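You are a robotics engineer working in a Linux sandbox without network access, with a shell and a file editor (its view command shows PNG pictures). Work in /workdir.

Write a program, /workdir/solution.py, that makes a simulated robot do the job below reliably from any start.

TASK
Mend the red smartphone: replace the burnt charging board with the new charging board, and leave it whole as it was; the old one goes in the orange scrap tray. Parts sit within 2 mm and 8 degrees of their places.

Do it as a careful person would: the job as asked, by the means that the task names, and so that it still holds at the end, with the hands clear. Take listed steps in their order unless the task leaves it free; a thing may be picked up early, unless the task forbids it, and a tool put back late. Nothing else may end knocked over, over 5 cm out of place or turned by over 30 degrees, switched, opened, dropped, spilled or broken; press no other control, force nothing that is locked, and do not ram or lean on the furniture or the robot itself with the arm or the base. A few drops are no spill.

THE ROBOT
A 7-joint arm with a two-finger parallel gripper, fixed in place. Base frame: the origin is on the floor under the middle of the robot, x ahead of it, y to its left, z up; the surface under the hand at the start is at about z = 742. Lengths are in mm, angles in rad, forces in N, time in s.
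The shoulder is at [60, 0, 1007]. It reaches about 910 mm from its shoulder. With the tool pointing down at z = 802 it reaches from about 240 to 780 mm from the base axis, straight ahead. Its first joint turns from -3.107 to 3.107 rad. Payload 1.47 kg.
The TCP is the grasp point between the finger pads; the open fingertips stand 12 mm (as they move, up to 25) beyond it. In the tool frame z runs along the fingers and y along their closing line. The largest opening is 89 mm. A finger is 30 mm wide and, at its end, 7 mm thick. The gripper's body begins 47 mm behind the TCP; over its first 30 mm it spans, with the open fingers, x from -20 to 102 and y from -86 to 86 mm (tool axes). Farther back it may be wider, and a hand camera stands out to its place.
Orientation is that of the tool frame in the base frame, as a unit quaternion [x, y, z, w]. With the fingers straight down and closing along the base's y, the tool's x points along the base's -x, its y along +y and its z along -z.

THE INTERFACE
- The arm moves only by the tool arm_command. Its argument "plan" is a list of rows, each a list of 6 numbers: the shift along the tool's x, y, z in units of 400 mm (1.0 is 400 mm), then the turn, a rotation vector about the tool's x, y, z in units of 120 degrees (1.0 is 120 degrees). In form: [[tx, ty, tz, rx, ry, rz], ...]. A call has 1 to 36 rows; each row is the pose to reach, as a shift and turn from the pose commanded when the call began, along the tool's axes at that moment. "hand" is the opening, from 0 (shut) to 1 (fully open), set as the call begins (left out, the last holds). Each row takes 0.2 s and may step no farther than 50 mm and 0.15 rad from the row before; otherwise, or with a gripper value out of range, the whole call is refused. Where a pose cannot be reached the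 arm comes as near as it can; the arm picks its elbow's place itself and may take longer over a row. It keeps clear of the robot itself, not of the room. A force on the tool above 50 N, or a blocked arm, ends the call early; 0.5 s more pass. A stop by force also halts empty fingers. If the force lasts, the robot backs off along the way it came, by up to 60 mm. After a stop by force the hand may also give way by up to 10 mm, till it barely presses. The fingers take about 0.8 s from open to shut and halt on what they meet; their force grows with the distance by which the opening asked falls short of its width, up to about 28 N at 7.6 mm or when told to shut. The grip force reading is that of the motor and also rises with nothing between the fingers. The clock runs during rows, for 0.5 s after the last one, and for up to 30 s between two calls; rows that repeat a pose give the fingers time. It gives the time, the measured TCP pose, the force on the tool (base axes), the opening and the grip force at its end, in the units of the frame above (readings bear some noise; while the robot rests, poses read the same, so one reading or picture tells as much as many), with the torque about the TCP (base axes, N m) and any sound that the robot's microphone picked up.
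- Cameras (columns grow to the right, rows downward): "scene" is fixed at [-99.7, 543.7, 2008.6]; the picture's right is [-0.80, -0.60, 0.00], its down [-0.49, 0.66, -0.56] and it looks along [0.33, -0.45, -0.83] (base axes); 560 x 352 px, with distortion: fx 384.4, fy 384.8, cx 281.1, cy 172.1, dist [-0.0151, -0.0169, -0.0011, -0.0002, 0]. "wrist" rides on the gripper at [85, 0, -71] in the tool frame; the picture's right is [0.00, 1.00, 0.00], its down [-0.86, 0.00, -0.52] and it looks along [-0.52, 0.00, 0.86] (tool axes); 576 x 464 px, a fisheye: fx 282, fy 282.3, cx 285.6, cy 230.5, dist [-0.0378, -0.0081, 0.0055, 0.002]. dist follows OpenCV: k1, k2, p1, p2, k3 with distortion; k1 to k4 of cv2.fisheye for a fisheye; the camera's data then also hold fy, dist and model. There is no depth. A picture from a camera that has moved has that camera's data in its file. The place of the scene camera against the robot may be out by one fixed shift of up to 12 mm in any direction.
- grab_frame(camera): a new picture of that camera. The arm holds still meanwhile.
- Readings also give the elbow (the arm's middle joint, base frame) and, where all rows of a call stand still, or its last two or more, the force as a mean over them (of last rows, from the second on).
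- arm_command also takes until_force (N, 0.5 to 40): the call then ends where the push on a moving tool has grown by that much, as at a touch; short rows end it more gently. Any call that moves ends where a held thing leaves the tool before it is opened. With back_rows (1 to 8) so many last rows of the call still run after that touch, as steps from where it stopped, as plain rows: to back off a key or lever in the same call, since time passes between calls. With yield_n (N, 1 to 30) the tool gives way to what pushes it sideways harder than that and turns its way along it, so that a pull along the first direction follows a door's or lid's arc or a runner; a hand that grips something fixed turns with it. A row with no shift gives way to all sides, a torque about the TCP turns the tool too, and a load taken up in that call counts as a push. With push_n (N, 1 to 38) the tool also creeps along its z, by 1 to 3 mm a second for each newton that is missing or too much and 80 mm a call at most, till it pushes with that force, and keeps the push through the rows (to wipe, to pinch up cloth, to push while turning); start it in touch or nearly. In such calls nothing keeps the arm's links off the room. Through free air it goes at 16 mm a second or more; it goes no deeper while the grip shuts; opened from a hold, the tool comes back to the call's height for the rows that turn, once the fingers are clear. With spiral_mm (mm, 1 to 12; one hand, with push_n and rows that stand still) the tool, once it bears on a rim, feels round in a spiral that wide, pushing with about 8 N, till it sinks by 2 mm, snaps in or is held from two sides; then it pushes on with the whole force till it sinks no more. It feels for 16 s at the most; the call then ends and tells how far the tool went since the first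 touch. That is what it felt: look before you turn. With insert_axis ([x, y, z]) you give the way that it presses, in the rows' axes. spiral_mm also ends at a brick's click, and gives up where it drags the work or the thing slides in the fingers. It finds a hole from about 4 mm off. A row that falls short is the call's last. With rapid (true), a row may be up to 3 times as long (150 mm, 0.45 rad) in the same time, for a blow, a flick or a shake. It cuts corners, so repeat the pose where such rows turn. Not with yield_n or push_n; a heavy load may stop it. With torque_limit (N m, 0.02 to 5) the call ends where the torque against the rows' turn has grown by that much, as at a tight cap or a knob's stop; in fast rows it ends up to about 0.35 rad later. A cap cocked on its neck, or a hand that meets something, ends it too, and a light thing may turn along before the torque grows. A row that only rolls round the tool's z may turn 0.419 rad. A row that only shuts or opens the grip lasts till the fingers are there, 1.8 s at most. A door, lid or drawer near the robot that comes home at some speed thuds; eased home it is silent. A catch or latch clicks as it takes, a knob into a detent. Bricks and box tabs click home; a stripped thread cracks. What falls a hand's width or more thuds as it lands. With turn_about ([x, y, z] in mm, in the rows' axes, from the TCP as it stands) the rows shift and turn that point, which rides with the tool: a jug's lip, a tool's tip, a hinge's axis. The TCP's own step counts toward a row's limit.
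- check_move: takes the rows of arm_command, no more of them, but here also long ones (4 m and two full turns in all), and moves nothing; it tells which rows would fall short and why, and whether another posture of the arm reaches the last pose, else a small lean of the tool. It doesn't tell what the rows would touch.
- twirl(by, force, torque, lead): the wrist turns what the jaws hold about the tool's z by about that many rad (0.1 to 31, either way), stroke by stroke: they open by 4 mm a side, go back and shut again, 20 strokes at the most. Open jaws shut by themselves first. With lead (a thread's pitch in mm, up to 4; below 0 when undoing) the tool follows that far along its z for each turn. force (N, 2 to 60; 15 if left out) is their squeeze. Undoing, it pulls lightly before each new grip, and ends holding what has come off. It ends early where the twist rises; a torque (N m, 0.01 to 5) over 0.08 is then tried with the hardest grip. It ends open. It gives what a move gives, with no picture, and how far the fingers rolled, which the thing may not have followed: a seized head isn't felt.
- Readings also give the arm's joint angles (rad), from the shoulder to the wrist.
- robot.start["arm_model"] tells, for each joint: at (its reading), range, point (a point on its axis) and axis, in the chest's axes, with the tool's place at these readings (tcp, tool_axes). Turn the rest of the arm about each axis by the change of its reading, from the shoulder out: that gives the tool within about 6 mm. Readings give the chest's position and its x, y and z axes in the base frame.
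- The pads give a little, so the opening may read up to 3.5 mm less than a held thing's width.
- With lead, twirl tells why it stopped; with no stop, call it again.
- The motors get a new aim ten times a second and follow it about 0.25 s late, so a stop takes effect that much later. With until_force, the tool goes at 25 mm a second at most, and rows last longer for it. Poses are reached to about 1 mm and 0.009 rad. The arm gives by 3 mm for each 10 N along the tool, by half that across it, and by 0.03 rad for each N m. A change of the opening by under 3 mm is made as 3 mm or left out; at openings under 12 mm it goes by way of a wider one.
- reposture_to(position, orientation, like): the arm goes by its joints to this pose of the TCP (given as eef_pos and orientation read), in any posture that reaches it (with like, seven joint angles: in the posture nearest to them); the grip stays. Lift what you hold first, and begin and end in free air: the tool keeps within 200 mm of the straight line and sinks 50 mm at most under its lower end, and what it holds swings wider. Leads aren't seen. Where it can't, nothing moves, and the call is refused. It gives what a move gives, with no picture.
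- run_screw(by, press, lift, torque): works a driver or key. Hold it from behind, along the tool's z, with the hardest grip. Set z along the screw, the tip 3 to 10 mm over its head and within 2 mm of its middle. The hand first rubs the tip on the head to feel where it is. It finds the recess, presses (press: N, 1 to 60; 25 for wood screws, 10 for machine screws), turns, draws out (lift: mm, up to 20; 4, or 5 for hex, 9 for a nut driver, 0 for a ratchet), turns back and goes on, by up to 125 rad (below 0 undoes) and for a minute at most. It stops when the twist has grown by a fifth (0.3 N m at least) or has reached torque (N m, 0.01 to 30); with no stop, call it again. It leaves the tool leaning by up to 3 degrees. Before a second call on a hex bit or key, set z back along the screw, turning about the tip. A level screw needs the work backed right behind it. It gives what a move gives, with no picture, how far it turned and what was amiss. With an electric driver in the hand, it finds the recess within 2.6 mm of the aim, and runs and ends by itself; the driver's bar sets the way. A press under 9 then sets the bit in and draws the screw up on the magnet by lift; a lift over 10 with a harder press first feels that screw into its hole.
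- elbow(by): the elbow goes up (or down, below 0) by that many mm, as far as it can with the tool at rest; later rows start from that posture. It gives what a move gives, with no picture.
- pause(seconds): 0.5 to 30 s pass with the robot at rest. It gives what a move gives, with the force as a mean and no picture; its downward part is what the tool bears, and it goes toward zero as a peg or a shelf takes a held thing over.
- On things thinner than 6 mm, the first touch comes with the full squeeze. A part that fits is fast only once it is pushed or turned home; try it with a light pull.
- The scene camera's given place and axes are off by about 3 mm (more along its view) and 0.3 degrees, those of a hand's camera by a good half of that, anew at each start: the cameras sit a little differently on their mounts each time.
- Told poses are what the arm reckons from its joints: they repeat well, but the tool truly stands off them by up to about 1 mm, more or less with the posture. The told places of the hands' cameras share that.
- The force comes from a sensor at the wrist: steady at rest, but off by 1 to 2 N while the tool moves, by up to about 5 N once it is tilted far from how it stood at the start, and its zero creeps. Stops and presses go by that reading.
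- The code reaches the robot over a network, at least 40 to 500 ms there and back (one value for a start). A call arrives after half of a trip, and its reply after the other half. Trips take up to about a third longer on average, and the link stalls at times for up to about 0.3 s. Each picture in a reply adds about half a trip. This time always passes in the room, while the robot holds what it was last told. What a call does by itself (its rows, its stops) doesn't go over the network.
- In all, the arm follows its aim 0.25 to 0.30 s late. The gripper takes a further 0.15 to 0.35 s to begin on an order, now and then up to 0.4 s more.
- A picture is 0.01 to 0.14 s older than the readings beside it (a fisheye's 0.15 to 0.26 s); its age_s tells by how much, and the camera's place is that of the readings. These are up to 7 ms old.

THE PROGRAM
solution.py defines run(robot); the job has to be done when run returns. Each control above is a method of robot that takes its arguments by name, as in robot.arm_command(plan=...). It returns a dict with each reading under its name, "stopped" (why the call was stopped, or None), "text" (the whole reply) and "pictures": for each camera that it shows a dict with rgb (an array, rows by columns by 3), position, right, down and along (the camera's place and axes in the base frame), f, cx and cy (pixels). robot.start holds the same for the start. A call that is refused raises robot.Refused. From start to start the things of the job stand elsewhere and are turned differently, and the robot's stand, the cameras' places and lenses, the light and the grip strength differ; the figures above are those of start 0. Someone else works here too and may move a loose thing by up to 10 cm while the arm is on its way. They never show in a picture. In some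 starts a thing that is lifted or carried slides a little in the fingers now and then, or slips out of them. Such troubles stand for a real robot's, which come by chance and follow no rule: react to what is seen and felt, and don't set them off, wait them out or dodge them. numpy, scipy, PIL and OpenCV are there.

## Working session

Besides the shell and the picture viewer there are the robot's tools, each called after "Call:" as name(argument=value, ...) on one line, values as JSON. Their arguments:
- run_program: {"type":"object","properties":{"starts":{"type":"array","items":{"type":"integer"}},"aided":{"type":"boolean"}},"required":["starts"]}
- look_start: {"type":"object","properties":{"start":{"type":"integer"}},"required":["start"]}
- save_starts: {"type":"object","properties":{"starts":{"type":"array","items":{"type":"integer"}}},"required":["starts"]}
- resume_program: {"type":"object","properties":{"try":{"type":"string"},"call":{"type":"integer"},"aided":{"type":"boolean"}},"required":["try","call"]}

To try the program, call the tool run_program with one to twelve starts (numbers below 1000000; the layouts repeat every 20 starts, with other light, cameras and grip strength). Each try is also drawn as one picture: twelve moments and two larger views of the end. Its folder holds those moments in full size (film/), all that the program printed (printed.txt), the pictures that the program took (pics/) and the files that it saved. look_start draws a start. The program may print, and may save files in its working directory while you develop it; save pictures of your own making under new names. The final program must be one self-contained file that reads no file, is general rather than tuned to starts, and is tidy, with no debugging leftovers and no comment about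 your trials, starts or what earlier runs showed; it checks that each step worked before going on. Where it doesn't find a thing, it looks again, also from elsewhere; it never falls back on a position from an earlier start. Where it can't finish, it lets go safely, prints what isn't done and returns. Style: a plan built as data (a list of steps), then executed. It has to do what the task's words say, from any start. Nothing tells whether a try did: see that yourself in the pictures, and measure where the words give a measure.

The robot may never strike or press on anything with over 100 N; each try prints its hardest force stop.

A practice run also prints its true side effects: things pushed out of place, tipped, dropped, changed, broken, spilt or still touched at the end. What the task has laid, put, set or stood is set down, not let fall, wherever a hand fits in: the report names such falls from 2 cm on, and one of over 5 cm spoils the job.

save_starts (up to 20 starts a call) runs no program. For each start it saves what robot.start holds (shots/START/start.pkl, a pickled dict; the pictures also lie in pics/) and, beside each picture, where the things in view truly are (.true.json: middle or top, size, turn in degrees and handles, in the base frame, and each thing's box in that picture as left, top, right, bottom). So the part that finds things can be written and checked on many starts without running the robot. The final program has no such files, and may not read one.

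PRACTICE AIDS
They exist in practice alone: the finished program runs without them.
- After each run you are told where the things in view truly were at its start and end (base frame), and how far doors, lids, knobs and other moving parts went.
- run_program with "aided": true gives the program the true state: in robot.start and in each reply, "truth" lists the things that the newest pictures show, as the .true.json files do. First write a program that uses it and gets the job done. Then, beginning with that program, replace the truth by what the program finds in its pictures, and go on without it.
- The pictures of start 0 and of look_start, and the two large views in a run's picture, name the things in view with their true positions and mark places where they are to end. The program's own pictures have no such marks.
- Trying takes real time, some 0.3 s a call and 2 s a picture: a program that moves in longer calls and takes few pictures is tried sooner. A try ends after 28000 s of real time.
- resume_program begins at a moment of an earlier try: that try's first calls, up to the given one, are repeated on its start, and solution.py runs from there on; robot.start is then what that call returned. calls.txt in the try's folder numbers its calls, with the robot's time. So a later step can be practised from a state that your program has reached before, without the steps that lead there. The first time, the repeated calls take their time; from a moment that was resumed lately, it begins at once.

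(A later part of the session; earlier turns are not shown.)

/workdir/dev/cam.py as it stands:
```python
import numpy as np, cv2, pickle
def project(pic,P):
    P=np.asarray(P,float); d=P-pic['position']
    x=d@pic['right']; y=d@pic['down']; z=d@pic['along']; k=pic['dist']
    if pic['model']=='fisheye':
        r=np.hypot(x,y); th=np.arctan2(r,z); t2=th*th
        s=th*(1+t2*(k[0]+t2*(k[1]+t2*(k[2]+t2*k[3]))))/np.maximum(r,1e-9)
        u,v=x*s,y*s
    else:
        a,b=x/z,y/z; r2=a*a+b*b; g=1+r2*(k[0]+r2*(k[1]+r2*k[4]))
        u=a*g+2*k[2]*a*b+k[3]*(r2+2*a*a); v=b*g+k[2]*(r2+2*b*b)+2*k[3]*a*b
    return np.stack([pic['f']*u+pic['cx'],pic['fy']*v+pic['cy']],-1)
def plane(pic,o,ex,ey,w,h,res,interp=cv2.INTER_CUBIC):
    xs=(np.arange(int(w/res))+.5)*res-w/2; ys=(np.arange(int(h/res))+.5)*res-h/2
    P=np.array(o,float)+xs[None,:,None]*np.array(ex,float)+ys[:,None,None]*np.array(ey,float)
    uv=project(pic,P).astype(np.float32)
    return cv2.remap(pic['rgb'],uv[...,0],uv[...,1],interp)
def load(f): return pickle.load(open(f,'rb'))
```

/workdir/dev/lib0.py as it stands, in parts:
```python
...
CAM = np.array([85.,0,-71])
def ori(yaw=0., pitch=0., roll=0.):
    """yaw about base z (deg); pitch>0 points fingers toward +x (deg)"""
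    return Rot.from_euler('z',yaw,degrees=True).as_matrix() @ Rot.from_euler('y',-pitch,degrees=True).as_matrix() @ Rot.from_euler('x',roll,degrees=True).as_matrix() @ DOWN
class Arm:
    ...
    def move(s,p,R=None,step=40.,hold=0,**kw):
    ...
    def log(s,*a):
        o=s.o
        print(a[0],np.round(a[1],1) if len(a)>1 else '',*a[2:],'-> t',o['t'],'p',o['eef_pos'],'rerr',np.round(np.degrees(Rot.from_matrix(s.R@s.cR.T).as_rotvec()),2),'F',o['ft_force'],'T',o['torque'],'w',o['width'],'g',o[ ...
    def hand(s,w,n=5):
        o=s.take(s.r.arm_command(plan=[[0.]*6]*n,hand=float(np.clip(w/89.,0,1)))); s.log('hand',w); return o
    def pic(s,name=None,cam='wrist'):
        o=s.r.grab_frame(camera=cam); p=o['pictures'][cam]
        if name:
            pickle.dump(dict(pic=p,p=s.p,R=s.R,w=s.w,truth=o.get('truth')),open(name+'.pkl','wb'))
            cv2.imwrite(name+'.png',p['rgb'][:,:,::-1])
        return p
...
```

View /workdir/view/a.png

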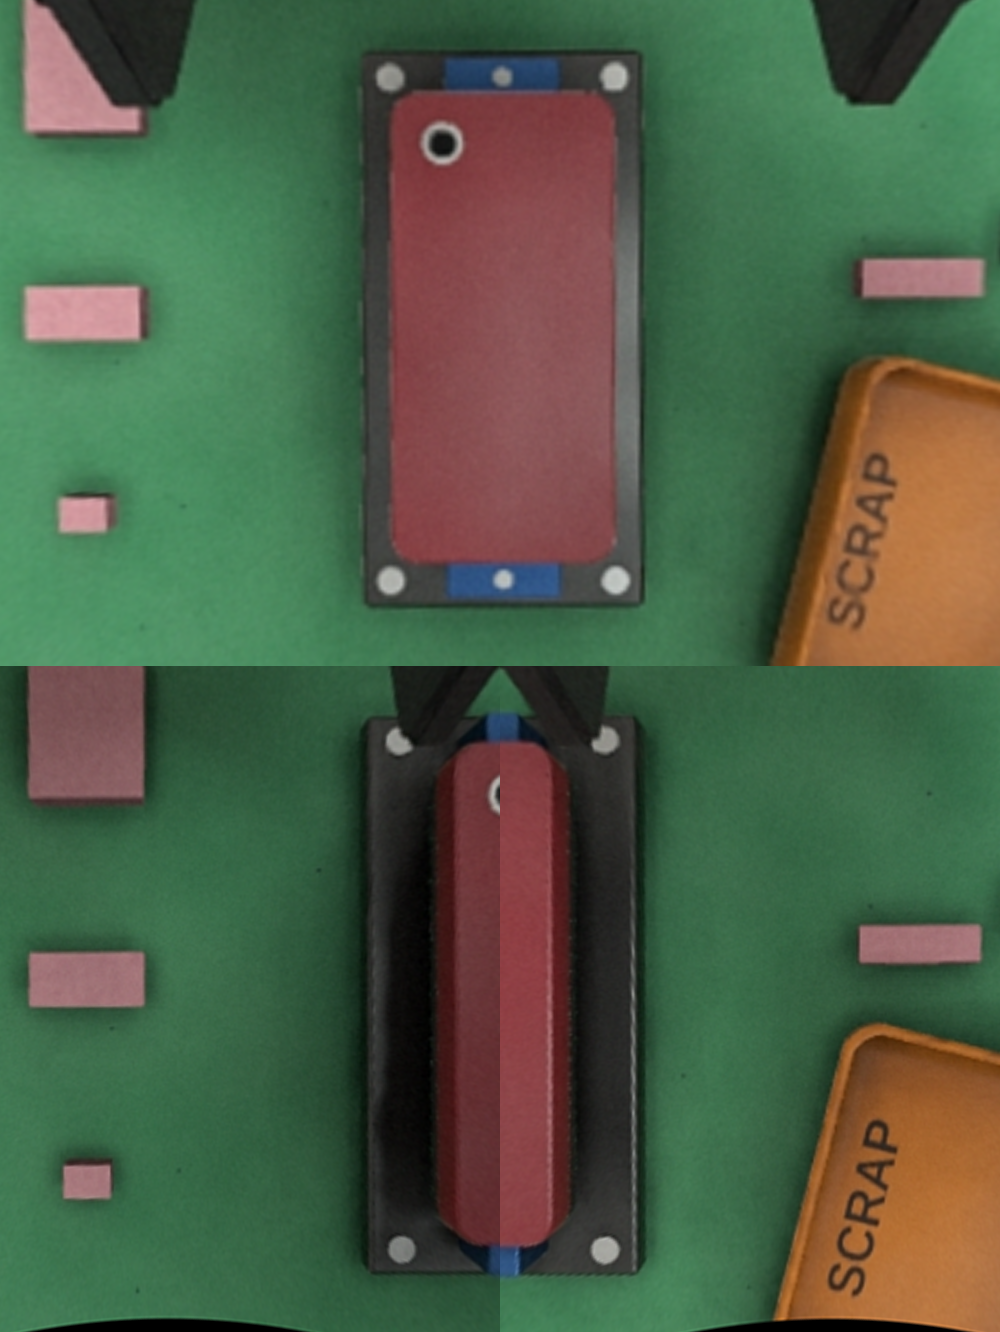

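```bash
cd /workdir; cat >> dev/lib0.py <<'EOF'
def tip(w): return float(np.interp(w,[0,15,25,40,52,62,75,89],[24.0,25.1,25.2,24.1,22.5,20.6,17.2,12.2]))
def _log(s,*a):
    o=s.o
    extra=[l for l in o['text'].split('\n') if ':' not in l[:45] or 'sound' in l or 'heard' in l]
    print(a[0],np.round(a[1],1) if len(a)>1 else '',*a[2:],'t',o['t'],o['eef_pos'],'F',o.get('mean force',o['ft_force']),'w',o['width'],'g',o['grip_force'],(o['stopped'] or '')[:70],[e[:150] for e in extra if not e.startswith(('joints allow','stopped in'))] or '')
Arm.log=_log
def exact(a,p,R=None,tol=0.3,n=8):
    p=np.array(p,float); a.move(p,R)
    for _ in range(n):
        if np.abs(a.p-p).max()<tol: break
        lg=a.log; a.log=lambda *x:None
        a.move(p+np.random.randn(3)*0.01,R); a.log=lg
    a.log('exact',p)
def survey(a,name,c,views=None):
    c=np.array(c,float)
    for j,(d,pt) in enumerate(views or [([-10,0,130],-15),([-60,0,110],0),([-10,60,120],-15),([-10,-60,120],-15),([40,0,130],-25)]):
        R=ori(0,pt); lg=a.log; a.log=lambda *x:None
        a.move(c+d-R@CAM,R,hold=2); a.pic(f'{name}{j}'); a.log=lg
    print('TRUTH',[ (t['name'],t.get('centre'),t['size'],t['yaw'],t.get('tilt'),t.get('foot_top_z')) for t in a.o['truth'] if not any(k in t['name'] for k in ('plug','tray','leaflet'))])
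EOF
cat > dev/e3.py <<'EOF'
def run(robot):
    a=Arm(robot)
    R=ori(0,0)
    a.move([470,300,850],R,hand=72/89)
    exact(a,[470,300,766.5+tip(60)])
    a.hand(0,7)
    a.pic('hold_cover0')
    for k in range(8):
        a.move(a.cp+[0,0,1.5],hold=2)
    a.move(a.cp+[0,0,40],hold=2)
    a.pic('hold_cover1')
    a.move([330,420,830])
    a.move([330,420,770])
    a.move([330,420,755],step=2,until_force=3)
    a.hand(72)
    a.move([330,420,850],hand=1)
    survey(a,'s',[440,300,768])
EOF
cat dev/lib0.py dev/e3.py > solution.py
```

```text
(no output)
```

Call:
run_program(starts=[1], aided=true)

```text
start 1: the program ran to its end; ended at 46 s after 37 calls; force stops 0; side effects: none; picture: runs/005_start1/film.png
truly, at the start (base frame, mm): new charging board middle [495.0, 122.0, 744.0], turned -96.0 degrees; battery cover middle [470.0, 300.0, 769.0], turned -90.0 degrees; orange scrap tray top [400.0, 168.0, 746.0], turned -14.0 degrees; scrap tray middle [400.0, 168.0, 752.0], turned -14.0 degrees; white plug middle [444.0, 42.0, 746.0], turned 0.0 degrees; black plug middle [396.0, 44.0, 748.0], turned 0.0 degrees; yellow plug middle [348.0, 44.0, 748.0], turned 0.0 degrees; red plug middle [300.0, 44.0, 748.0], turned 0.0 degrees; leaflet middle [745.0, 404.0, 873.0], turned -92.0 degrees
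truly, at the end (base frame, mm): new charging board middle [495.0, 122.0, 744.0], turned -96.0 degrees; used battery middle [458.0, 300.0, 768.0], turned -90.0 degrees; bottom cover middle [423.0, 300.0, 769.0], turned -90.0 degrees; battery cover middle [330.0, 421.0, 746.0], turned -90.0 degrees; orange scrap tray top [400.0, 168.0, 746.0], turned -14.0 degrees; scrap tray middle [400.0, 168.0, 752.0], turned -14.0 degrees; leaflet middle [745.0, 404.0, 873.0], turned -92.0 degrees; white plug middle [444.0, 42.0, 746.0], turned 0.0 degrees; black plug middle [396.0, 44.0, 748.0], turned 0.0 degrees; yellow plug middle [348.0, 44.0, 748.0], turned 0.0 degrees; red plug middle [300.0, 44.0, 748.0], turned 0.0 degrees
move [470 300 850] {'hand': 0.8089887640449438} t 1.5 [470.1, 301.0, 850.3] F [0.0, -0.1, 0.5] w 72.0 g 0.2  
move [470.  300.  787.5] {} t 2.6 [469.6, 299.9, 788.1] F [0.0, -0.4, -0.1] w 72.0 g 0.0  
exact [470.  300.  787.5] t 10.6 [469.4, 299.8, 787.8] F [-0.04, -0.35, -0.07] w 72.0 g 0.1  
hand 0 t 13.4 [469.7, 299.2, 787.9] F [-1.47, -1.84, 0.84] w 60.1 g 27.6  
move [470. 300. 789.] {} t 15.1 [469.7, 299.2, 787.9] F [-1.8, -2.15, -1.12] w 60.1 g 27.7  
move [470.  300.  790.5] {} t 16.5 [469.7, 299.2, 787.9] F [-1.72, -2.06, -4.21] w 60.1 g 27.9  
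move [470. 300. 792.] {} t 17.9 [469.7, 299.2, 787.9] F [-1.22, -1.71, -9.88] w 60.1 g 27.5  
move [470.  300.  793.5] {} t 19.3 [470.5, 300.1, 793.4] F [-0.1, -0.43, 0.06] w 60.1 g 27.8  ['heard: pop']
move [470. 300. 795.] {} t 20.7 [470.2, 299.9, 794.9] F [-0.26, -0.07, -0.21] w 60.1 g 27.6  
move [470.  300.  796.5] {} t 22.1 [470.3, 299.8, 796.1] F [0.05, -0.05, -0.36] w 60.1 g 27.9  
move [470. 300. 798.] {} t 23.5 [470.2, 300.0, 798.0] F [-0.21, -0.11, -0.32] w 60.1 g 27.4  
move [470.  300.  799.5] {} t 24.9 [470.2, 299.6, 798.9] F [-0.24, -0.4, -0.35] w 60.1 g 27.6  
move [470.  300.  839.5] {} t 26.3 [470.4, 299.9, 840.0] F [-0.67, -0.55, 0.01] w 60.1 g 28.0  
move [330 420 830] {} t 28.4 [329.6, 419.8, 830.0] F [0.0, -0.3, -0.1] w 60.1 g 27.9  
move [330 420 770] {} t 29.6 [329.9, 419.6, 770.1] F [-0.3, -0.4, 0.2] w 60.1 g 27.6  
move [330 420 755] {'until_force': 3} t 31.4 [330.0, 419.8, 764.5] F [-0.5, -0.3, 0.6] w 60.1 g 27.7 stopped in row 5: the force on the tool changed by as much as was aske 
hand 72 t 33.8 [329.9, 419.9, 764.4] F [-0.53, -0.23, 0.35] w 72.0 g 0.2  
move [330 420 850] {'hand': 1} t 35.2 [329.9, 420.1, 850.3] F [-0.3, -0.4, -0.3] w 88.9 g 0.0  
TRUTH [('new charging board', [495.0, 122.0, 744.0], [50.0, 17.0, 5.0], -96.0, 0, [742.0, 747.0]), ('used battery', [458.0, 300.0, 768.0], [50.0, 66.0, 5.0], -90.0, 0, [765.0, 770.0]), ('bottom cover', [423.0, 300.0, 769.0], [55.0, 24.0, 5.0], -90.0, 0, [767.0, 772.0]), ('battery cover', [330.0, 421.0, 746.0], [60.0, 126.0, 8.0], -90.0, 0, [742.0, 750.0])]
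```

```bash
cd /workdir; cat runs/005_start1/printed.txt | cut -c1-330|head -14; tail -1 runs/005_start1/calls.txt; python3 - <<'EOF'
import cv2,numpy as np
r='runs/005_start1/'
im=[cv2.imread(r+n+'.png') for n in ('hold_cover0','hold_cover1','s0','s1','s2','s4')]
cv2.imwrite('view/a.png',np.vstack([np.hstack(im[:3]),np.hstack(im[3:])]))
EOF
```

```text
move [470 300 850] {'hand': 0.8089887640449438} t 1.5 [470.1, 301.0, 850.3] F [0.0, -0.1, 0.5] w 72.0 g 0.2  
move [470.  300.  787.5] {} t 2.6 [469.6, 299.9, 788.1] F [0.0, -0.4, -0.1] w 72.0 g 0.0  
exact [470.  300.  787.5] t 10.6 [469.4, 299.8, 787.8] F [-0.04, -0.35, -0.07] w 72.0 g 0.1  
hand 0 t 13.4 [469.7, 299.2, 787.9] F [-1.47, -1.84, 0.84] w 60.1 g 27.6  
move [470. 300. 789.] {} t 15.1 [469.7, 299.2, 787.9] F [-1.8, -2.15, -1.12] w 60.1 g 27.7  
move [470.  300.  790.5] {} t 16.5 [469.7, 299.2, 787.9] F [-1.72, -2.06, -4.21] w 60.1 g 27.9  
move [470. 300. 792.] {} t 17.9 [469.7, 299.2, 787.9] F [-1.22, -1.71, -9.88] w 60.1 g 27.5  
move [470.  300.  793.5] {} t 19.3 [470.5, 300.1, 793.4] F [-0.1, -0.43, 0.06] w 60.1 g 27.8  ['heard: pop']
move [470. 300. 795.] {} t 20.7 [470.2, 299.9, 794.9] F [-0.26, -0.07, -0.21] w 60.1 g 27.6  
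move [470.  300.  796.5] {} t 22.1 [470.3, 299.8, 796.1] F [0.05, -0.05, -0.36] w 60.1 g 27.9  
move [470. 300. 798.] {} t 23.5 [470.2, 300.0, 798.0] F [-0.21, -0.11, -0.32] w 60.1 g 27.4  
move [470.  300.  799.5] {} t 24.9 [470.2, 299.6, 798.9] F [-0.24, -0.4, -0.35] w 60.1 g 27.6  
move [470.  300.  839.5] {} t 26.3 [470.4, 299.9, 840.0] F [-0.67, -0.55, 0.01] w 60.1 g 28.0  
move [330 420 830] {} t 28.4 [329.6, 419.8, 830.0] F [0.0, -0.3, -0.1] w 60.1 g 27.9  
37 46.2 s grab_frame
```

View /workdir/view/a.png

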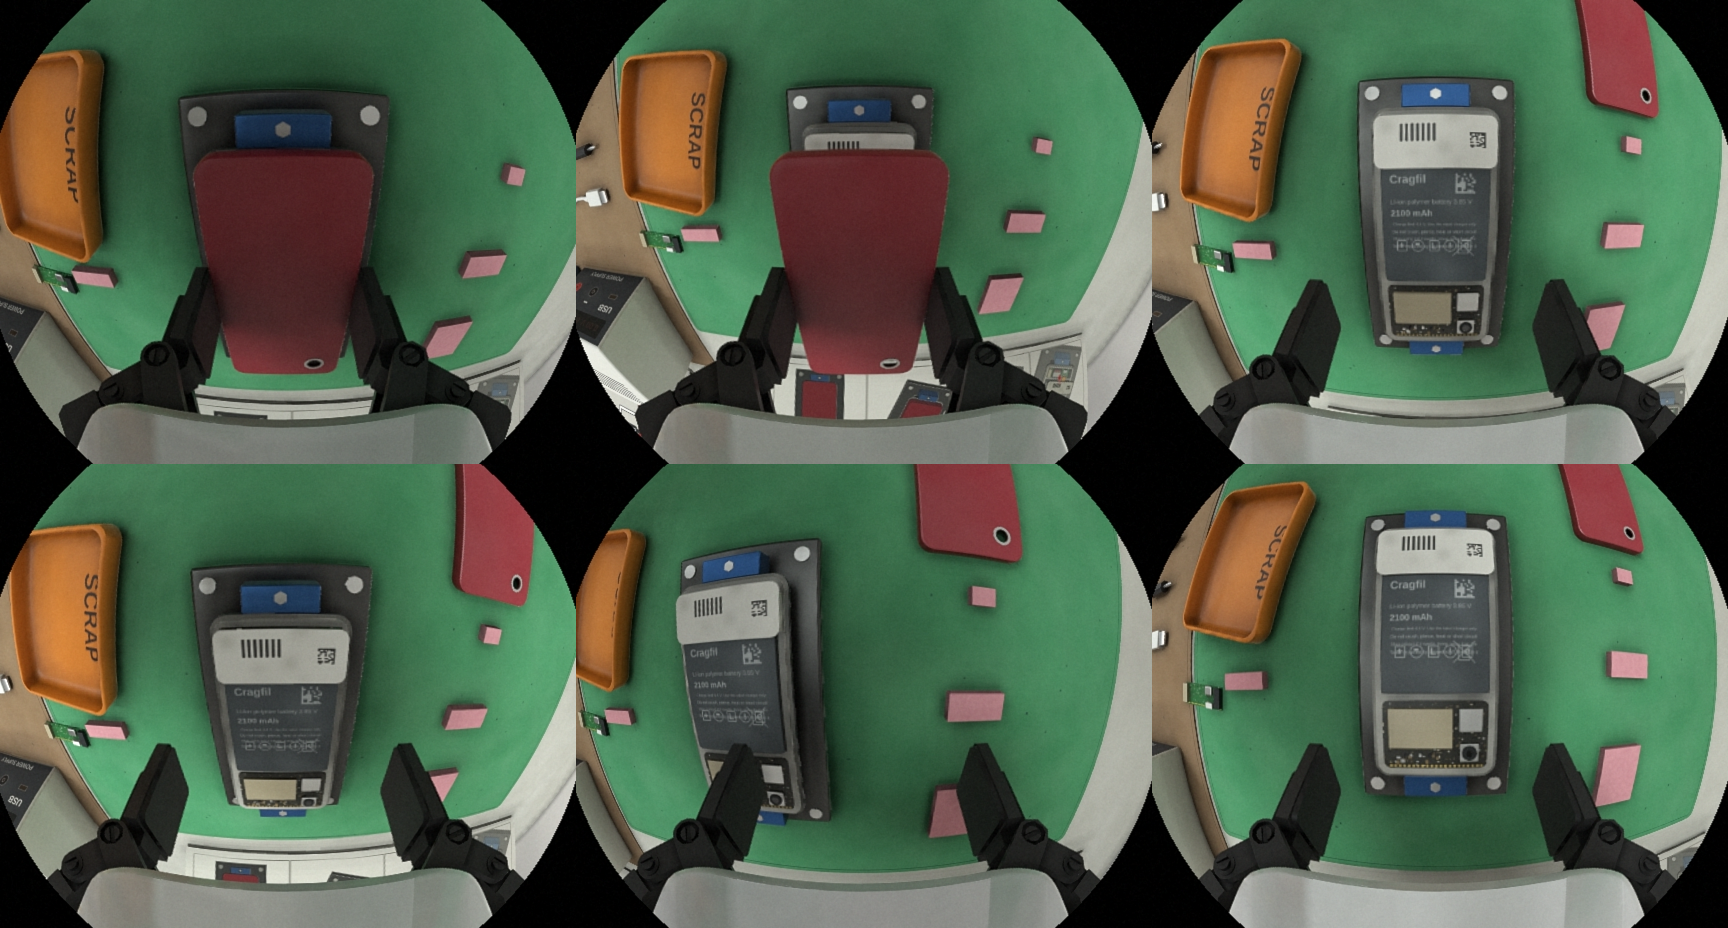

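```bash
cd /workdir; cat >> dev/lib0.py <<'EOF'
def quiet(a,f,*x,**k):
    lg=a.log; a.log=lambda *x:None
    r=f(*x,**k); a.log=lg; return r
def exact(a,p,R=None,tol=0.3,n=6):
    p=np.array(p,float); quiet(a,a.move,p,R); k=0
    for k in range(n):
        if np.abs(a.p-p).max()<tol: break
        quiet(a,a.move,p+[0,0,1.5],R); quiet(a,a.move,p,R)
    a.log('exact',p,k)
def pull(a,n=8,d=1.5):
    F=[]
    for k in range(n):
        z=a.p[2]; quiet(a,a.move,a.cp+[0,0,d],hold=1); F.append((a.o['ft_force'][2],a.o['eef_pos'][2],a.w,[l for l in a.o['text'].split('\n') if 'heard' in l] or ''))
    print('pull',F)
def touch(a,dz=25,f=2):
    a.move(a.cp-[0,0,dz],step=1.5,until_force=f); print('   tip z',round(a.p[2]-tip(a.w),1))
EOF
cat > dev/e4.py <<'EOF'
def run(robot):
    a=Arm(robot)
    R=ori(0,0)
    a.move([423,300,830],R,hand=57/89)
    exact(a,[423,300,797]); touch(a); a.pic('rim')
    a.move([423,300,797]); a.hand(65)
    exact(a,[423,300,768+tip(55)])
    a.hand(0,7); a.pic('hold_bc0')
    pull(a)
    a.move(a.cp+[0,0,40],hold=2); a.pic('hold_bc1')
    a.move([476,424,830]); a.move([476,424,785]); touch(a)
    a.hand(65)
    a.move([476,424,850],hand=1)
    survey(a,'s',[430,300,768])
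    a.move([462,300,830],R,hand=60/89)
    exact(a,[462,300,767.5+tip(50)])
    a.hand(0,7); a.pic('hold_bat0')
    pull(a)
    a.move(a.cp+[0,0,40],hold=2); a.pic('hold_bat1')
    a.move([555,424,830]); a.move([555,424,785]); touch(a)
    a.hand(60)
    a.move([555,424,850],hand=1)
    survey(a,'t',[420,300,768],[([-10,0,100],-10),([-60,0,100],0),([-10,50,100],-10),([-10,-50,100],-10),([30,0,110],-25),([60,124,110],-15)])
EOF
cat dev/lib0.py dev/e4.py > solution.py
```

```text
(no output)
```

Call:
resume_program(try="005_start1", call=37, aided=true)

```text
start 1: the program ran to its end; ended at 145 s after 79 calls; force stops 1, the hardest at 56 N; side effects: none; picture: runs/006_start1/film.png
truly, at the start (base frame, mm): new charging board middle [495.0, 122.0, 744.0], turned -96.0 degrees; battery cover middle [470.0, 300.0, 769.0], turned -90.0 degrees; orange scrap tray top [400.0, 168.0, 746.0], turned -14.0 degrees; scrap tray middle [400.0, 168.0, 752.0], turned -14.0 degrees; white plug middle [444.0, 42.0, 746.0], turned 0.0 degrees; black plug middle [396.0, 44.0, 748.0], turned 0.0 degrees; yellow plug middle [348.0, 44.0, 748.0], turned 0.0 degrees; red plug middle [300.0, 44.0, 748.0], turned 0.0 degrees; leaflet middle [745.0, 404.0, 873.0], turned -92.0 degrees
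truly, at the end (base frame, mm): new charging board middle [495.0, 122.0, 744.0], turned -96.0 degrees; used battery middle [458.0, 300.0, 768.0], turned -90.0 degrees; ringer speaker middle [420.0, 293.0, 769.0], turned -90.0 degrees; bottom cover middle [476.0, 425.0, 748.0], turned -90.0 degrees; battery cover middle [330.0, 421.0, 746.0], turned -90.0 degrees; burnt charging board middle [420.0, 300.0, 768.0], turned -90.0 degrees; orange scrap tray top [400.0, 168.0, 746.0], turned -14.0 degrees; scrap tray middle [400.0, 168.0, 752.0], turned -14.0 degrees; leaflet middle [745.0, 404.0, 873.0], turned -92.0 degrees; white plug middle [444.0, 42.0, 746.0], turned 0.0 degrees; black plug middle [396.0, 44.0, 748.0], turned 0.0 degrees; yellow plug middle [348.0, 44.0, 748.0], turned 0.0 degrees; red plug middle [300.0, 44.0, 748.0], turned 0.0 degrees
3: the force on the tool changed by as much as was ask 
   tip z 747.0
hand 65 t 80.4 [476.0, 424.4, 769.0] F [-0.18, -0.23, 0.12] w 64.8 g 0.0  
move [476 424 850] {'hand': 1} t 81.8 [475.9, 424.3, 849.8] F [-0.7, -0.2, -0.5] w 88.9 g 0.2  
TRUTH [('new charging board', [495.0, 122.0, 744.0], [50.0, 17.0, 5.0], -96.0, 0, [742.0, 747.0]), ('used battery', [458.0, 300.0, 768.0], [50.0, 66.0, 5.0], -90.0, 0, [765.0, 770.0]), ('ringer speaker', [420.0, 293.0, 769.0], [19.0, 15.0, 4.0], -90.0, 0, [767.0, 770.0]), ('bottom cover', [476.0, 425.0, 748.0], [55.0, 24.0, 5.0], -90.0, 0, [745.0, 750.0]), ('battery cover', [330.0, 421.0, 746.0], [60.0, 126.0, 8.0], -90.0, 0, [742.0, 750.0]), ('burnt charging board', [420.0, 300.0, 768.0], [50.0, 17.0, 5.0], -90.0, 0, [765.0, 770.0])]
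move [462 300 830] {'hand': 0.6741573033707865} t 95.0 [463.1, 299.9, 829.6] F [-0.5, -0.3, -0.1] w 60.1 g 0.0  
exact [462.  300.  790.3] 5 t 108.6 [462.1, 299.7, 791.2] F [-0.7, 0.2, 0.1] w 60.1 g 0.1  
hand 0 t 111.6 [462.3, 318.7, 802.2] F [-0.21, 15.98, 6.46] w 4.0 g 26.0  
pull [(8.7, 803.3, 2.9, ''), (9.0, 806.1, 0.7, ''), (9.4, 807.1, 0.0, ''), (9.6, 809.0, 0.0, ''), (9.8, 810.1, 0.0, ''), (10.3, 811.8, 0.0, ''), (10.9, 812.8, 0.0, ''), (10.9, 814.3, 0.0, '')]
move [462.  300.  842.3] {} t 122.6 [461.9, 300.6, 842.9] F [-0.73, -0.76, 0.4] w 0.0 g 20.0 stopped in row 3: the held thing left the tool; the commanded pose is  
move [555 424 830] {} t 124.5 [555.0, 423.9, 828.7] F [-0.7, 0.0, -0.1] w 0.0 g 20.5  
move [555 424 785] {} t 125.7 [555.4, 423.4, 784.2] F [-0.3, -0.1, 0.1] w 0.0 g 20.6  
move [555. 424. 760.] {'until_force': 2} t 128.4 [555.4, 423.2, 773.4] F [-0.1, -0.6, 0.4] w 0.0 g 20.1 stopped in row 10: the force on the tool changed by as much as was ask 
   tip z 749.4
hand 60 t 131.0 [554.9, 423.6, 772.9] F [-0.18, -0.42, 0.33] w 60.5 g 0.0  
move [555 424 850] {'hand': 1} t 132.7 [554.7, 424.8, 849.9] F [-0.1, -0.6, -0.1] w 88.9 g 0.0  
TRUTH [('new charging board', [495.0, 122.0, 744.0], [50.0, 17.0, 5.0], -96.0, 0, [742.0, 747.0]), ('used battery', [458.0, 300.0, 768.0], [50.0, 66.0, 5.0], -90.0, 0, [765.0, 770.0]), ('ringer speaker', [420.0, 293.0, 769.0], [19.0, 15.0, 4.0], -90.0, 0, [767.0, 770.0]), ('bottom cover', [476.0, 425.0, 748.0], [55.0, 24.0, 5.0], -90.0, 0, [745.0, 750.0]), ('battery cover', [330.0, 421.0, 746.0], [60.0, 126.0, 8.0], -90.0, 0, [742.0, 750.0]), ('burnt charging board', [420.0, 300.0, 768.0], [50.0, 17.0, 5.0], -90.0, 0, [765.0, 770.0])]
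```

```bash
cd /workdir; cat runs/006_start1/printed.txt | cut -c1-330|head -12; tail -n +38 runs/006_start1/calls.txt | awk '{printf "%s:%s:%s ",$1,$2,substr($4,1,4)}'; python3 - <<'EOF'
import cv2,numpy as np
r='runs/006_start1/'
im=[cv2.imread(r+n+'.png') for n in ('rim','hold_bc1','hold_bat0','t0','t2','t4')]
cv2.imwrite('view/a.png',np.vstack([np.hstack(im[:3]),np.hstack(im[3:])]))
EOF
```

```text
move [423 300 830] {'hand': 0.6404494382022472} t 47.9 [422.6, 300.7, 830.2] F [-0.8, -0.1, -0.2] w 56.9 g 0.1  
exact [423. 300. 797.] 0 t 48.9 [423.1, 300.1, 796.8] F [-0.5, -0.5, -0.4] w 56.9 g 0.1  
move [423. 300. 772.] {'until_force': 2} t 51.5 [423.4, 300.2, 786.8] F [0.1, -0.1, 0.1] w 56.9 g 0.7 stopped in row 9: the force on the tool changed by as much as was aske 
   tip z 765.2
move [423 300 797] {} t 52.9 [422.5, 300.5, 796.9] F [-0.8, -0.3, -0.5] w 56.9 g 0.1  
hand 65 t 55.1 [422.6, 300.0, 797.2] F [-0.66, -0.45, -0.16] w 64.8 g 0.0  
exact [423.  300.  789.9] 1 t 58.0 [422.9, 300.2, 790.1] F [-0.2, 0.1, 0.0] w 64.8 g 0.1  
hand 0 t 60.6 [423.1, 299.5, 790.5] F [-1.04, -2.68, 2.35] w 54.7 g 27.9  
pull [(-2.0, 790.5, 54.7, ''), (-3.3, 790.5, 54.7, ''), (-7.4, 790.6, 54.7, ''), (-9.6, 790.6, 54.7, ''), (-0.2, 797.3, 54.7, ['heard: pop']), (-0.1, 799.5, 54.7, ''), (0.0, 800.3, 54.7, ''), (-0.3, 802.3, 54.7, '')]
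move [423.  300.  841.9] {} t 71.7 [422.7, 301.1, 842.4] F [-0.34, -0.5, 0.36] w 54.7 g 27.6  
move [476 424 830] {} t 73.7 [476.2, 424.3, 828.9] F [-0.4, -0.5, -0.3] w 54.7 g 27.5  
move [476 424 785] {} t 74.9 [476.1, 424.0, 784.5] F [-0.4, -0.2, 0.1] w 54.7 g 27.6  
38:47.9:arm_ 39:48.9:arm_ 40:51.5:arm_ 41:51.7:grab 42:52.9:arm_ 43:55.1:arm_ 44:56.0:arm_ 45:57.0:arm_ 46:58.0:arm_ 47:60.6:arm_ 48:60.8:grab 49:62.1:arm_ 50:63.3:arm_ 51:64.5:arm_ 52:65.6:arm_ 53:66.8:arm_ 54:68.0:arm_ 55:69.2:arm_ 56:70.3:arm_ 57:71.7:arm_ 58:72.0:grab 59:73.7:arm_ 60:74.9:arm_ 61:78.2:arm_ 62:80.4:arm_ 63:81.8:arm_ 64:83.8:arm_ 65:84.1:grab 66:86.0:arm_ 67:86.3:grab 68:88.2:arm_ 69:88.4:grab 70:90.3:arm_ 71:90.6:grab 72:92.3:arm_ 73:92.5:grab 74:95.0:arm_ 75:96.8:arm_ 76:97.8:arm_ 77:98.8:arm_ 78:99.8:arm_ 79:100.8:arm_ 80:101.7:arm_ 81:102.7:arm_ 82:103.7:arm_ 83:104.7:arm_ 84:105.7:arm_ 85:106.7:arm_ 86:107.7:arm_ 87:108.6:arm_ 88:111.6:arm_ 89:111.8:grab 90:113.2:arm_ 91:114.3:arm_ 92:115.5:arm_ 93:116.7:arm_ 94:117.9:arm_ 95:119.1:arm_ 96:120.2:arm_ 97:121.4:arm_ 98:122.6:arm_ 99:122.8:grab 100:124.5:arm_ 101:125.7:arm_ 102:128.4:arm_ 103:131.0:arm_ 104:132.7:arm_ 105:134.7:arm_ 106:134.9:grab 107:136.6:arm_ 108:136.8:grab 109:138.6:arm_ 110:138.8:grab 111:140.7:arm_ 112:141.0:grab 113:142.9:arm_ 114:143.1:grab 115:144.6:arm_ 116:144.8:grab 
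```

View /workdir/view/a.png

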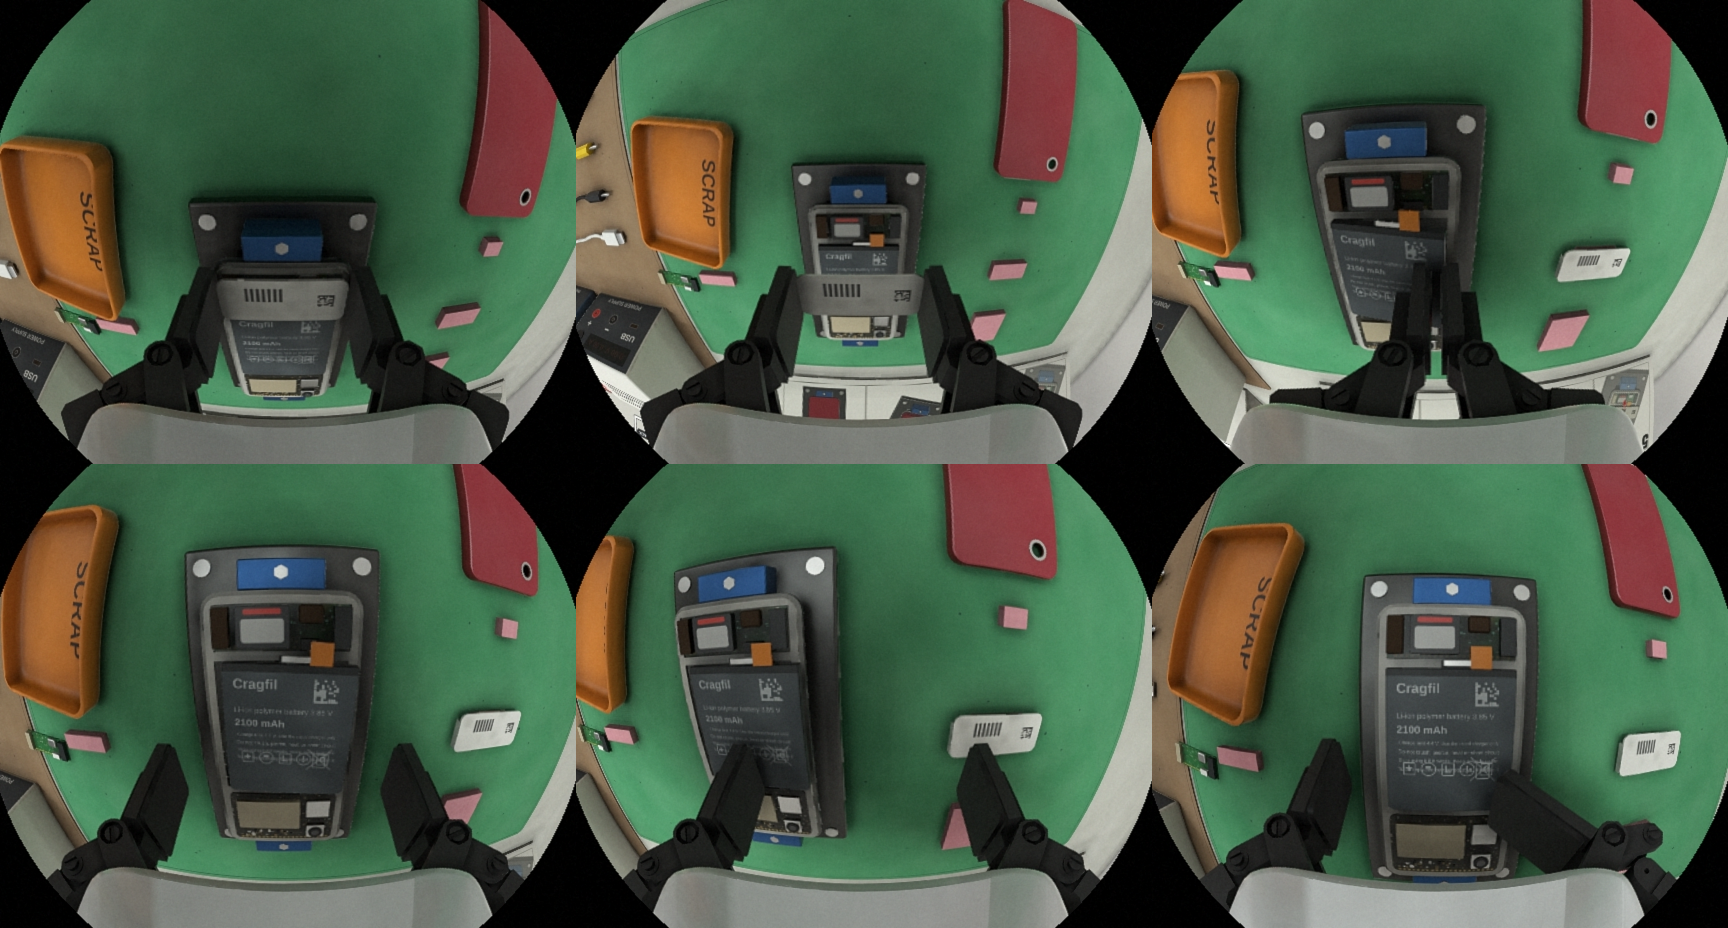

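```bash
cd /workdir; python3 - <<'EOF'
import sys; sys.path.insert(0,'dev')
from cam import *
ims=[]
for k in range(4):
    p=load(f'runs/006_start1/t{k}.pkl')['pic']
    im=plane(p,[424,300,769],[0,-1,0],[-1,0,0],72,44,0.1)[:,:,::-1].copy()
    im=(255*(im/255.)**0.55).astype(np.uint8)
    for y in range(-30,31,10): cv2.line(im,(360-y*10,0),(360-y*10,10),(0,255,255),1)
    for x in range(-20,21,10): cv2.line(im,(0,220-x*10),(10,220-x*10),(0,255,255),1)
    ims.append(im)
cv2.imwrite('view/a.png',np.vstack([np.hstack(ims[:2]),np.hstack(ims[2:])]))
EOF
```

```text
(no output)
```

View /workdir/view/a.png

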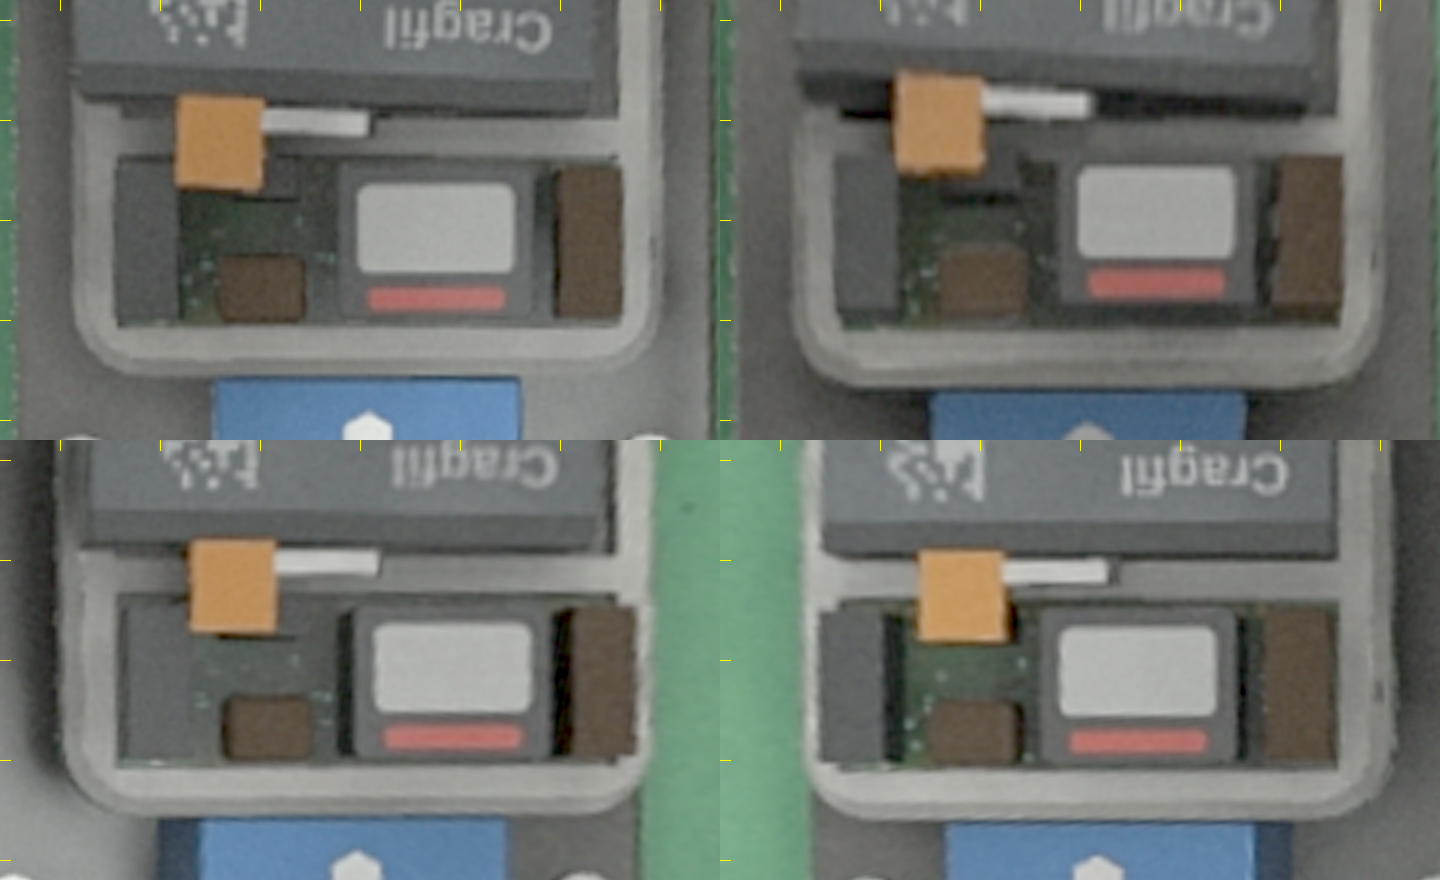

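```bash
cd /workdir; cat > dev/e5.py <<'EOF'
def run(robot):
    a=Arm(robot)
    R=ori(0,0); a.cR=a.R.copy()
    a.move([462,300,830],R,hand=55/89)
    exact(a,[462,300,792]); touch(a)
    z=a.p[2]
    a.move([462,300,z+1.3]); 
    a.hand(0,7); a.pic('hold_bat0')
    pull(a)
    a.move(a.cp+[0,0,40],hold=2); a.pic('hold_bat1')
    a.move([555,424,830]); a.move([555,424,785]); touch(a)
    a.hand(60)
    a.move([555,424,850],hand=1)
    V=[([-20,0,105],0),([-60,0,100],0),([-10,40,105],0),([-10,-40,105],0),([20,0,115],-10)]
    survey(a,'t',[420,300,768],V)
    survey(a,'n',[495,122,750],V)
    a.move([420,293,850],ori(0,0))
    a.move([420,293,850],ori(-90,0),hand=24/89)
    print(a.o['text'])
    exact(a,[420,293,800]); a.pic('sp0'); touch(a); a.pic('sp1')
EOF
cat dev/lib0.py dev/e5.py > solution.py
```

```text
(no output)
```

Call:
resume_program(try="006_start1", call=73, aided=true)

```text
start 1: the program ran to its end; ended at 181 s after 71 calls; force stops 2, the hardest at 65 N; side effects: none; picture: runs/007_start1/film.png
truly, at the start (base frame, mm): new charging board middle [495.0, 122.0, 744.0], turned -96.0 degrees; battery cover middle [470.0, 300.0, 769.0], turned -90.0 degrees; orange scrap tray top [400.0, 168.0, 746.0], turned -14.0 degrees; scrap tray middle [400.0, 168.0, 752.0], turned -14.0 degrees; white plug middle [444.0, 42.0, 746.0], turned 0.0 degrees; black plug middle [396.0, 44.0, 748.0], turned 0.0 degrees; yellow plug middle [348.0, 44.0, 748.0], turned 0.0 degrees; red plug middle [300.0, 44.0, 748.0], turned 0.0 degrees; leaflet middle [745.0, 404.0, 873.0], turned -92.0 degrees
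truly, at the end (base frame, mm): new charging board middle [495.0, 122.0, 744.0], turned -96.0 degrees; used battery middle [551.0, 425.0, 751.0], turned -90.0 degrees; ringer speaker middle [420.0, 293.0, 769.0], turned -90.0 degrees; bottom cover middle [476.0, 425.0, 748.0], turned -90.0 degrees; battery cover middle [330.0, 421.0, 746.0], turned -90.0 degrees; burnt charging board middle [420.0, 300.0, 768.0], turned -90.0 degrees; orange scrap tray top [400.0, 168.0, 746.0], turned -14.0 degrees; scrap tray middle [400.0, 168.0, 752.0], turned -14.0 degrees; black plug middle [396.0, 44.0, 748.0], turned 0.0 degrees; white plug middle [444.0, 42.0, 746.0], turned 0.0 degrees; yellow plug middle [348.0, 44.0, 748.0], turned 0.0 degrees; red plug middle [300.0, 44.0, 748.0], turned 0.0 degrees; leaflet middle [745.0, 404.0, 873.0], turned -92.0 degrees
.64, -0.29, 0.04] w 50.0 g 27.7  
move [555 424 830] {} t 127.5 [554.9, 424.6, 828.9] F [0.0, -0.6, 0.1] w 50.0 g 27.8  
move [555 424 785] {} t 128.8 [554.9, 423.8, 784.1] F [0.0, -0.2, 0.2] w 50.0 g 27.4  
move [555. 424. 760.] {'until_force': 2} t 131.5 [555.1, 424.0, 773.6] F [0.0, -0.1, 0.5] w 50.0 g 27.2 stopped in row 10: the force on the tool changed by as much as was ask 
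   tip z 750.8
hand 60 t 133.7 [555.1, 424.0, 773.6] F [0.11, -0.21, 0.21] w 60.1 g 0.1  
move [555 424 850] {'hand': 1} t 135.7 [555.4, 424.0, 848.6] F [-0.1, -0.4, 0.2] w 88.9 g 0.1  
TRUTH [('new charging board', [495.0, 122.0, 744.0], [50.0, 17.0, 5.0], -96.0, 0, [742.0, 747.0]), ('used battery', [551.0, 425.0, 751.0], [50.0, 66.0, 5.0], -90.0, 0, [749.0, 754.0]), ('ringer speaker', [420.0, 293.0, 769.0], [19.0, 15.0, 4.0], -90.0, 0, [767.0, 770.0]), ('bottom cover', [476.0, 425.0, 748.0], [55.0, 24.0, 5.0], -90.0, 0, [745.0, 750.0]), ('battery cover', [330.0, 421.0, 746.0], [60.0, 126.0, 8.0], -90.0, 0, [742.0, 750.0]), ('burnt charging board', [420.0, 300.0, 768.0], [50.0, 17.0, 5.0], -90.0, 0, [765.0, 770.0])]
TRUTH [('new charging board', [495.0, 122.0, 744.0], [50.0, 17.0, 5.0], -96.0, 0, [742.0, 747.0]), ('used battery', [551.0, 425.0, 751.0], [50.0, 66.0, 5.0], -90.0, 0, [749.0, 754.0]), ('bottom cover', [476.0, 425.0, 748.0], [55.0, 24.0, 5.0], -90.0, 0, [745.0, 750.0]), ('battery cover', [330.0, 421.0, 746.0], [60.0, 126.0, 8.0], -90.0, 0, [742.0, 750.0]), ('wiring chart', [826.0, -170.0, 873.0], [420.0, 193.0, 265.0], -90.0, 0, [740.0, 1005.0])]
move [420 293 850] {} t 158.8 [412.9, 293.2, 830.5] F [0.1, -0.4, -0.2] w 82.8 g 0.1  
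move [420 293 850] {'hand': 0.2696629213483146} t 162.1 [413.3, 292.9, 830.1] F [-0.4, -0.3, 0.1] w 23.8 g 0.0  
t: 162.1
eef_pos: [413.3, 292.9, 830.1]
orientation: [0.696, 0.716, -0.022, 0.042]
ft_force: [-0.4, -0.3, 0.1]
torque: [0.05, -0.07, 0.02]
width: 23.8
grip_force: 0.0
joint angles: [0.539, 0.195, 0.188, 2.224, -0.178, 0.77, -0.745]
elbow: [146.9, 64.0, 1284.1]
joints allow a turn about the tool's z of: [3.84, -2.443]
chest position: [-0.1, -0.1, 1007.2]
chest axes: [[1.0, 0.0, 0.0], [0.0, 1.0, 0.0], [0.0, 0.0, 1.0]]
stops so far: 2, the hardest at 65 N
exact [420. 293. 800.] 5 t 178.5 [420.4, 294.1, 799.2] F [-0.1, -0.5, 0.1] w 24.1 g 0.0  
move [420. 293. 775.] {'until_force': 2} t 180.8 [421.2, 293.0, 793.1] F [-0.7, -1.0, 0.6] w 24.5 g 0.3 stopped in row 6: the force on the tool changed by as much as was aske 
   tip z 767.9
```

```bash
cd /workdir; cat runs/007_start1/printed.txt | cut -c1-330|head -12; tail -1 runs/007_start1/calls.txt; python3 - <<'EOF'
import sys; sys.path.insert(0,'dev')
from cam import *
r='runs/007_start1/'
ims=[]
for k in (0,1,2,3):
    p=load(r+f'n{k}.pkl')['pic']
    c,s=np.cos(np.radians(-6)),np.sin(np.radians(-6))
    im=plane(p,[495,122,745],[s,-c,0],[-c,-s,0],64,30,0.1)[:,:,::-1].copy()
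    im=(255*(im/255.)**0.7).astype(np.uint8)
    for y in range(-30,31,10): cv2.line(im,(320-y*10,0),(320-y*10,10),(0,255,255),1)
    for x in range(-10,11,10): cv2.line(im,(0,150-x*10),(10,150-x*10),(0,255,255),1)
    ims.append(im)
cv2.imwrite('view/a.png',np.vstack([np.hstack(ims[:2]),np.hstack(ims[2:])]))
im=[cv2.imread(r+n+'.png') for n in ('hold_bat1','t0','sp1')]
cv2.imwrite('view/b.png',np.hstack(im))
EOF
```

```text
move [462 300 830] {'hand': 0.6179775280898876} t 95.0 [463.6, 300.0, 830.2] F [-0.3, -0.2, 0.0] w 54.7 g 0.1  
exact [462. 300. 792.] 5 t 108.6 [462.1, 299.7, 793.1] F [-0.5, 0.0, 0.4] w 54.7 g 0.1  
move [462. 300. 767.] {'until_force': 2} t 110.5 [462.4, 299.7, 788.1] F [-0.6, -0.6, 0.3] w 54.7 g 0.4 stopped in row 6: the force on the tool changed by as much as was aske 
   tip z 766.1
move [462.  300.  789.4] {} t 111.6 [462.4, 299.8, 789.3] F [-0.4, -0.2, 0.0] w 54.7 g 0.0  
hand 0 t 114.4 [462.1, 299.8, 790.0] F [0.15, -1.64, 0.34] w 50.0 g 27.6  
pull [(-1.1, 790.6, 50.0, ''), (-0.2, 792.2, 50.0, ''), (-0.4, 794.0, 50.0, ''), (-0.6, 795.8, 50.0, ''), (-0.3, 796.6, 50.0, ''), (-0.4, 798.4, 50.0, ''), (-0.3, 799.4, 50.0, ''), (-0.3, 801.2, 50.0, '')]
move [462.  300.  841.4] {} t 125.6 [462.0, 300.5, 841.9] F [-0.64, -0.29, 0.04] w 50.0 g 27.7  
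move [555 424 830] {} t 127.5 [554.9, 424.6, 828.9] F [0.0, -0.6, 0.1] w 50.0 g 27.8  
move [555 424 785] {} t 128.8 [554.9, 423.8, 784.1] F [0.0, -0.2, 0.2] w 50.0 g 27.4  
move [555. 424. 760.] {'until_force': 2} t 131.5 [555.1, 424.0, 773.6] F [0.0, -0.1, 0.5] w 50.0 g 27.2 stopped in row 10: the force on the tool changed by as much as was ask 
   tip z 750.8
144 181.1 s grab_frame
```

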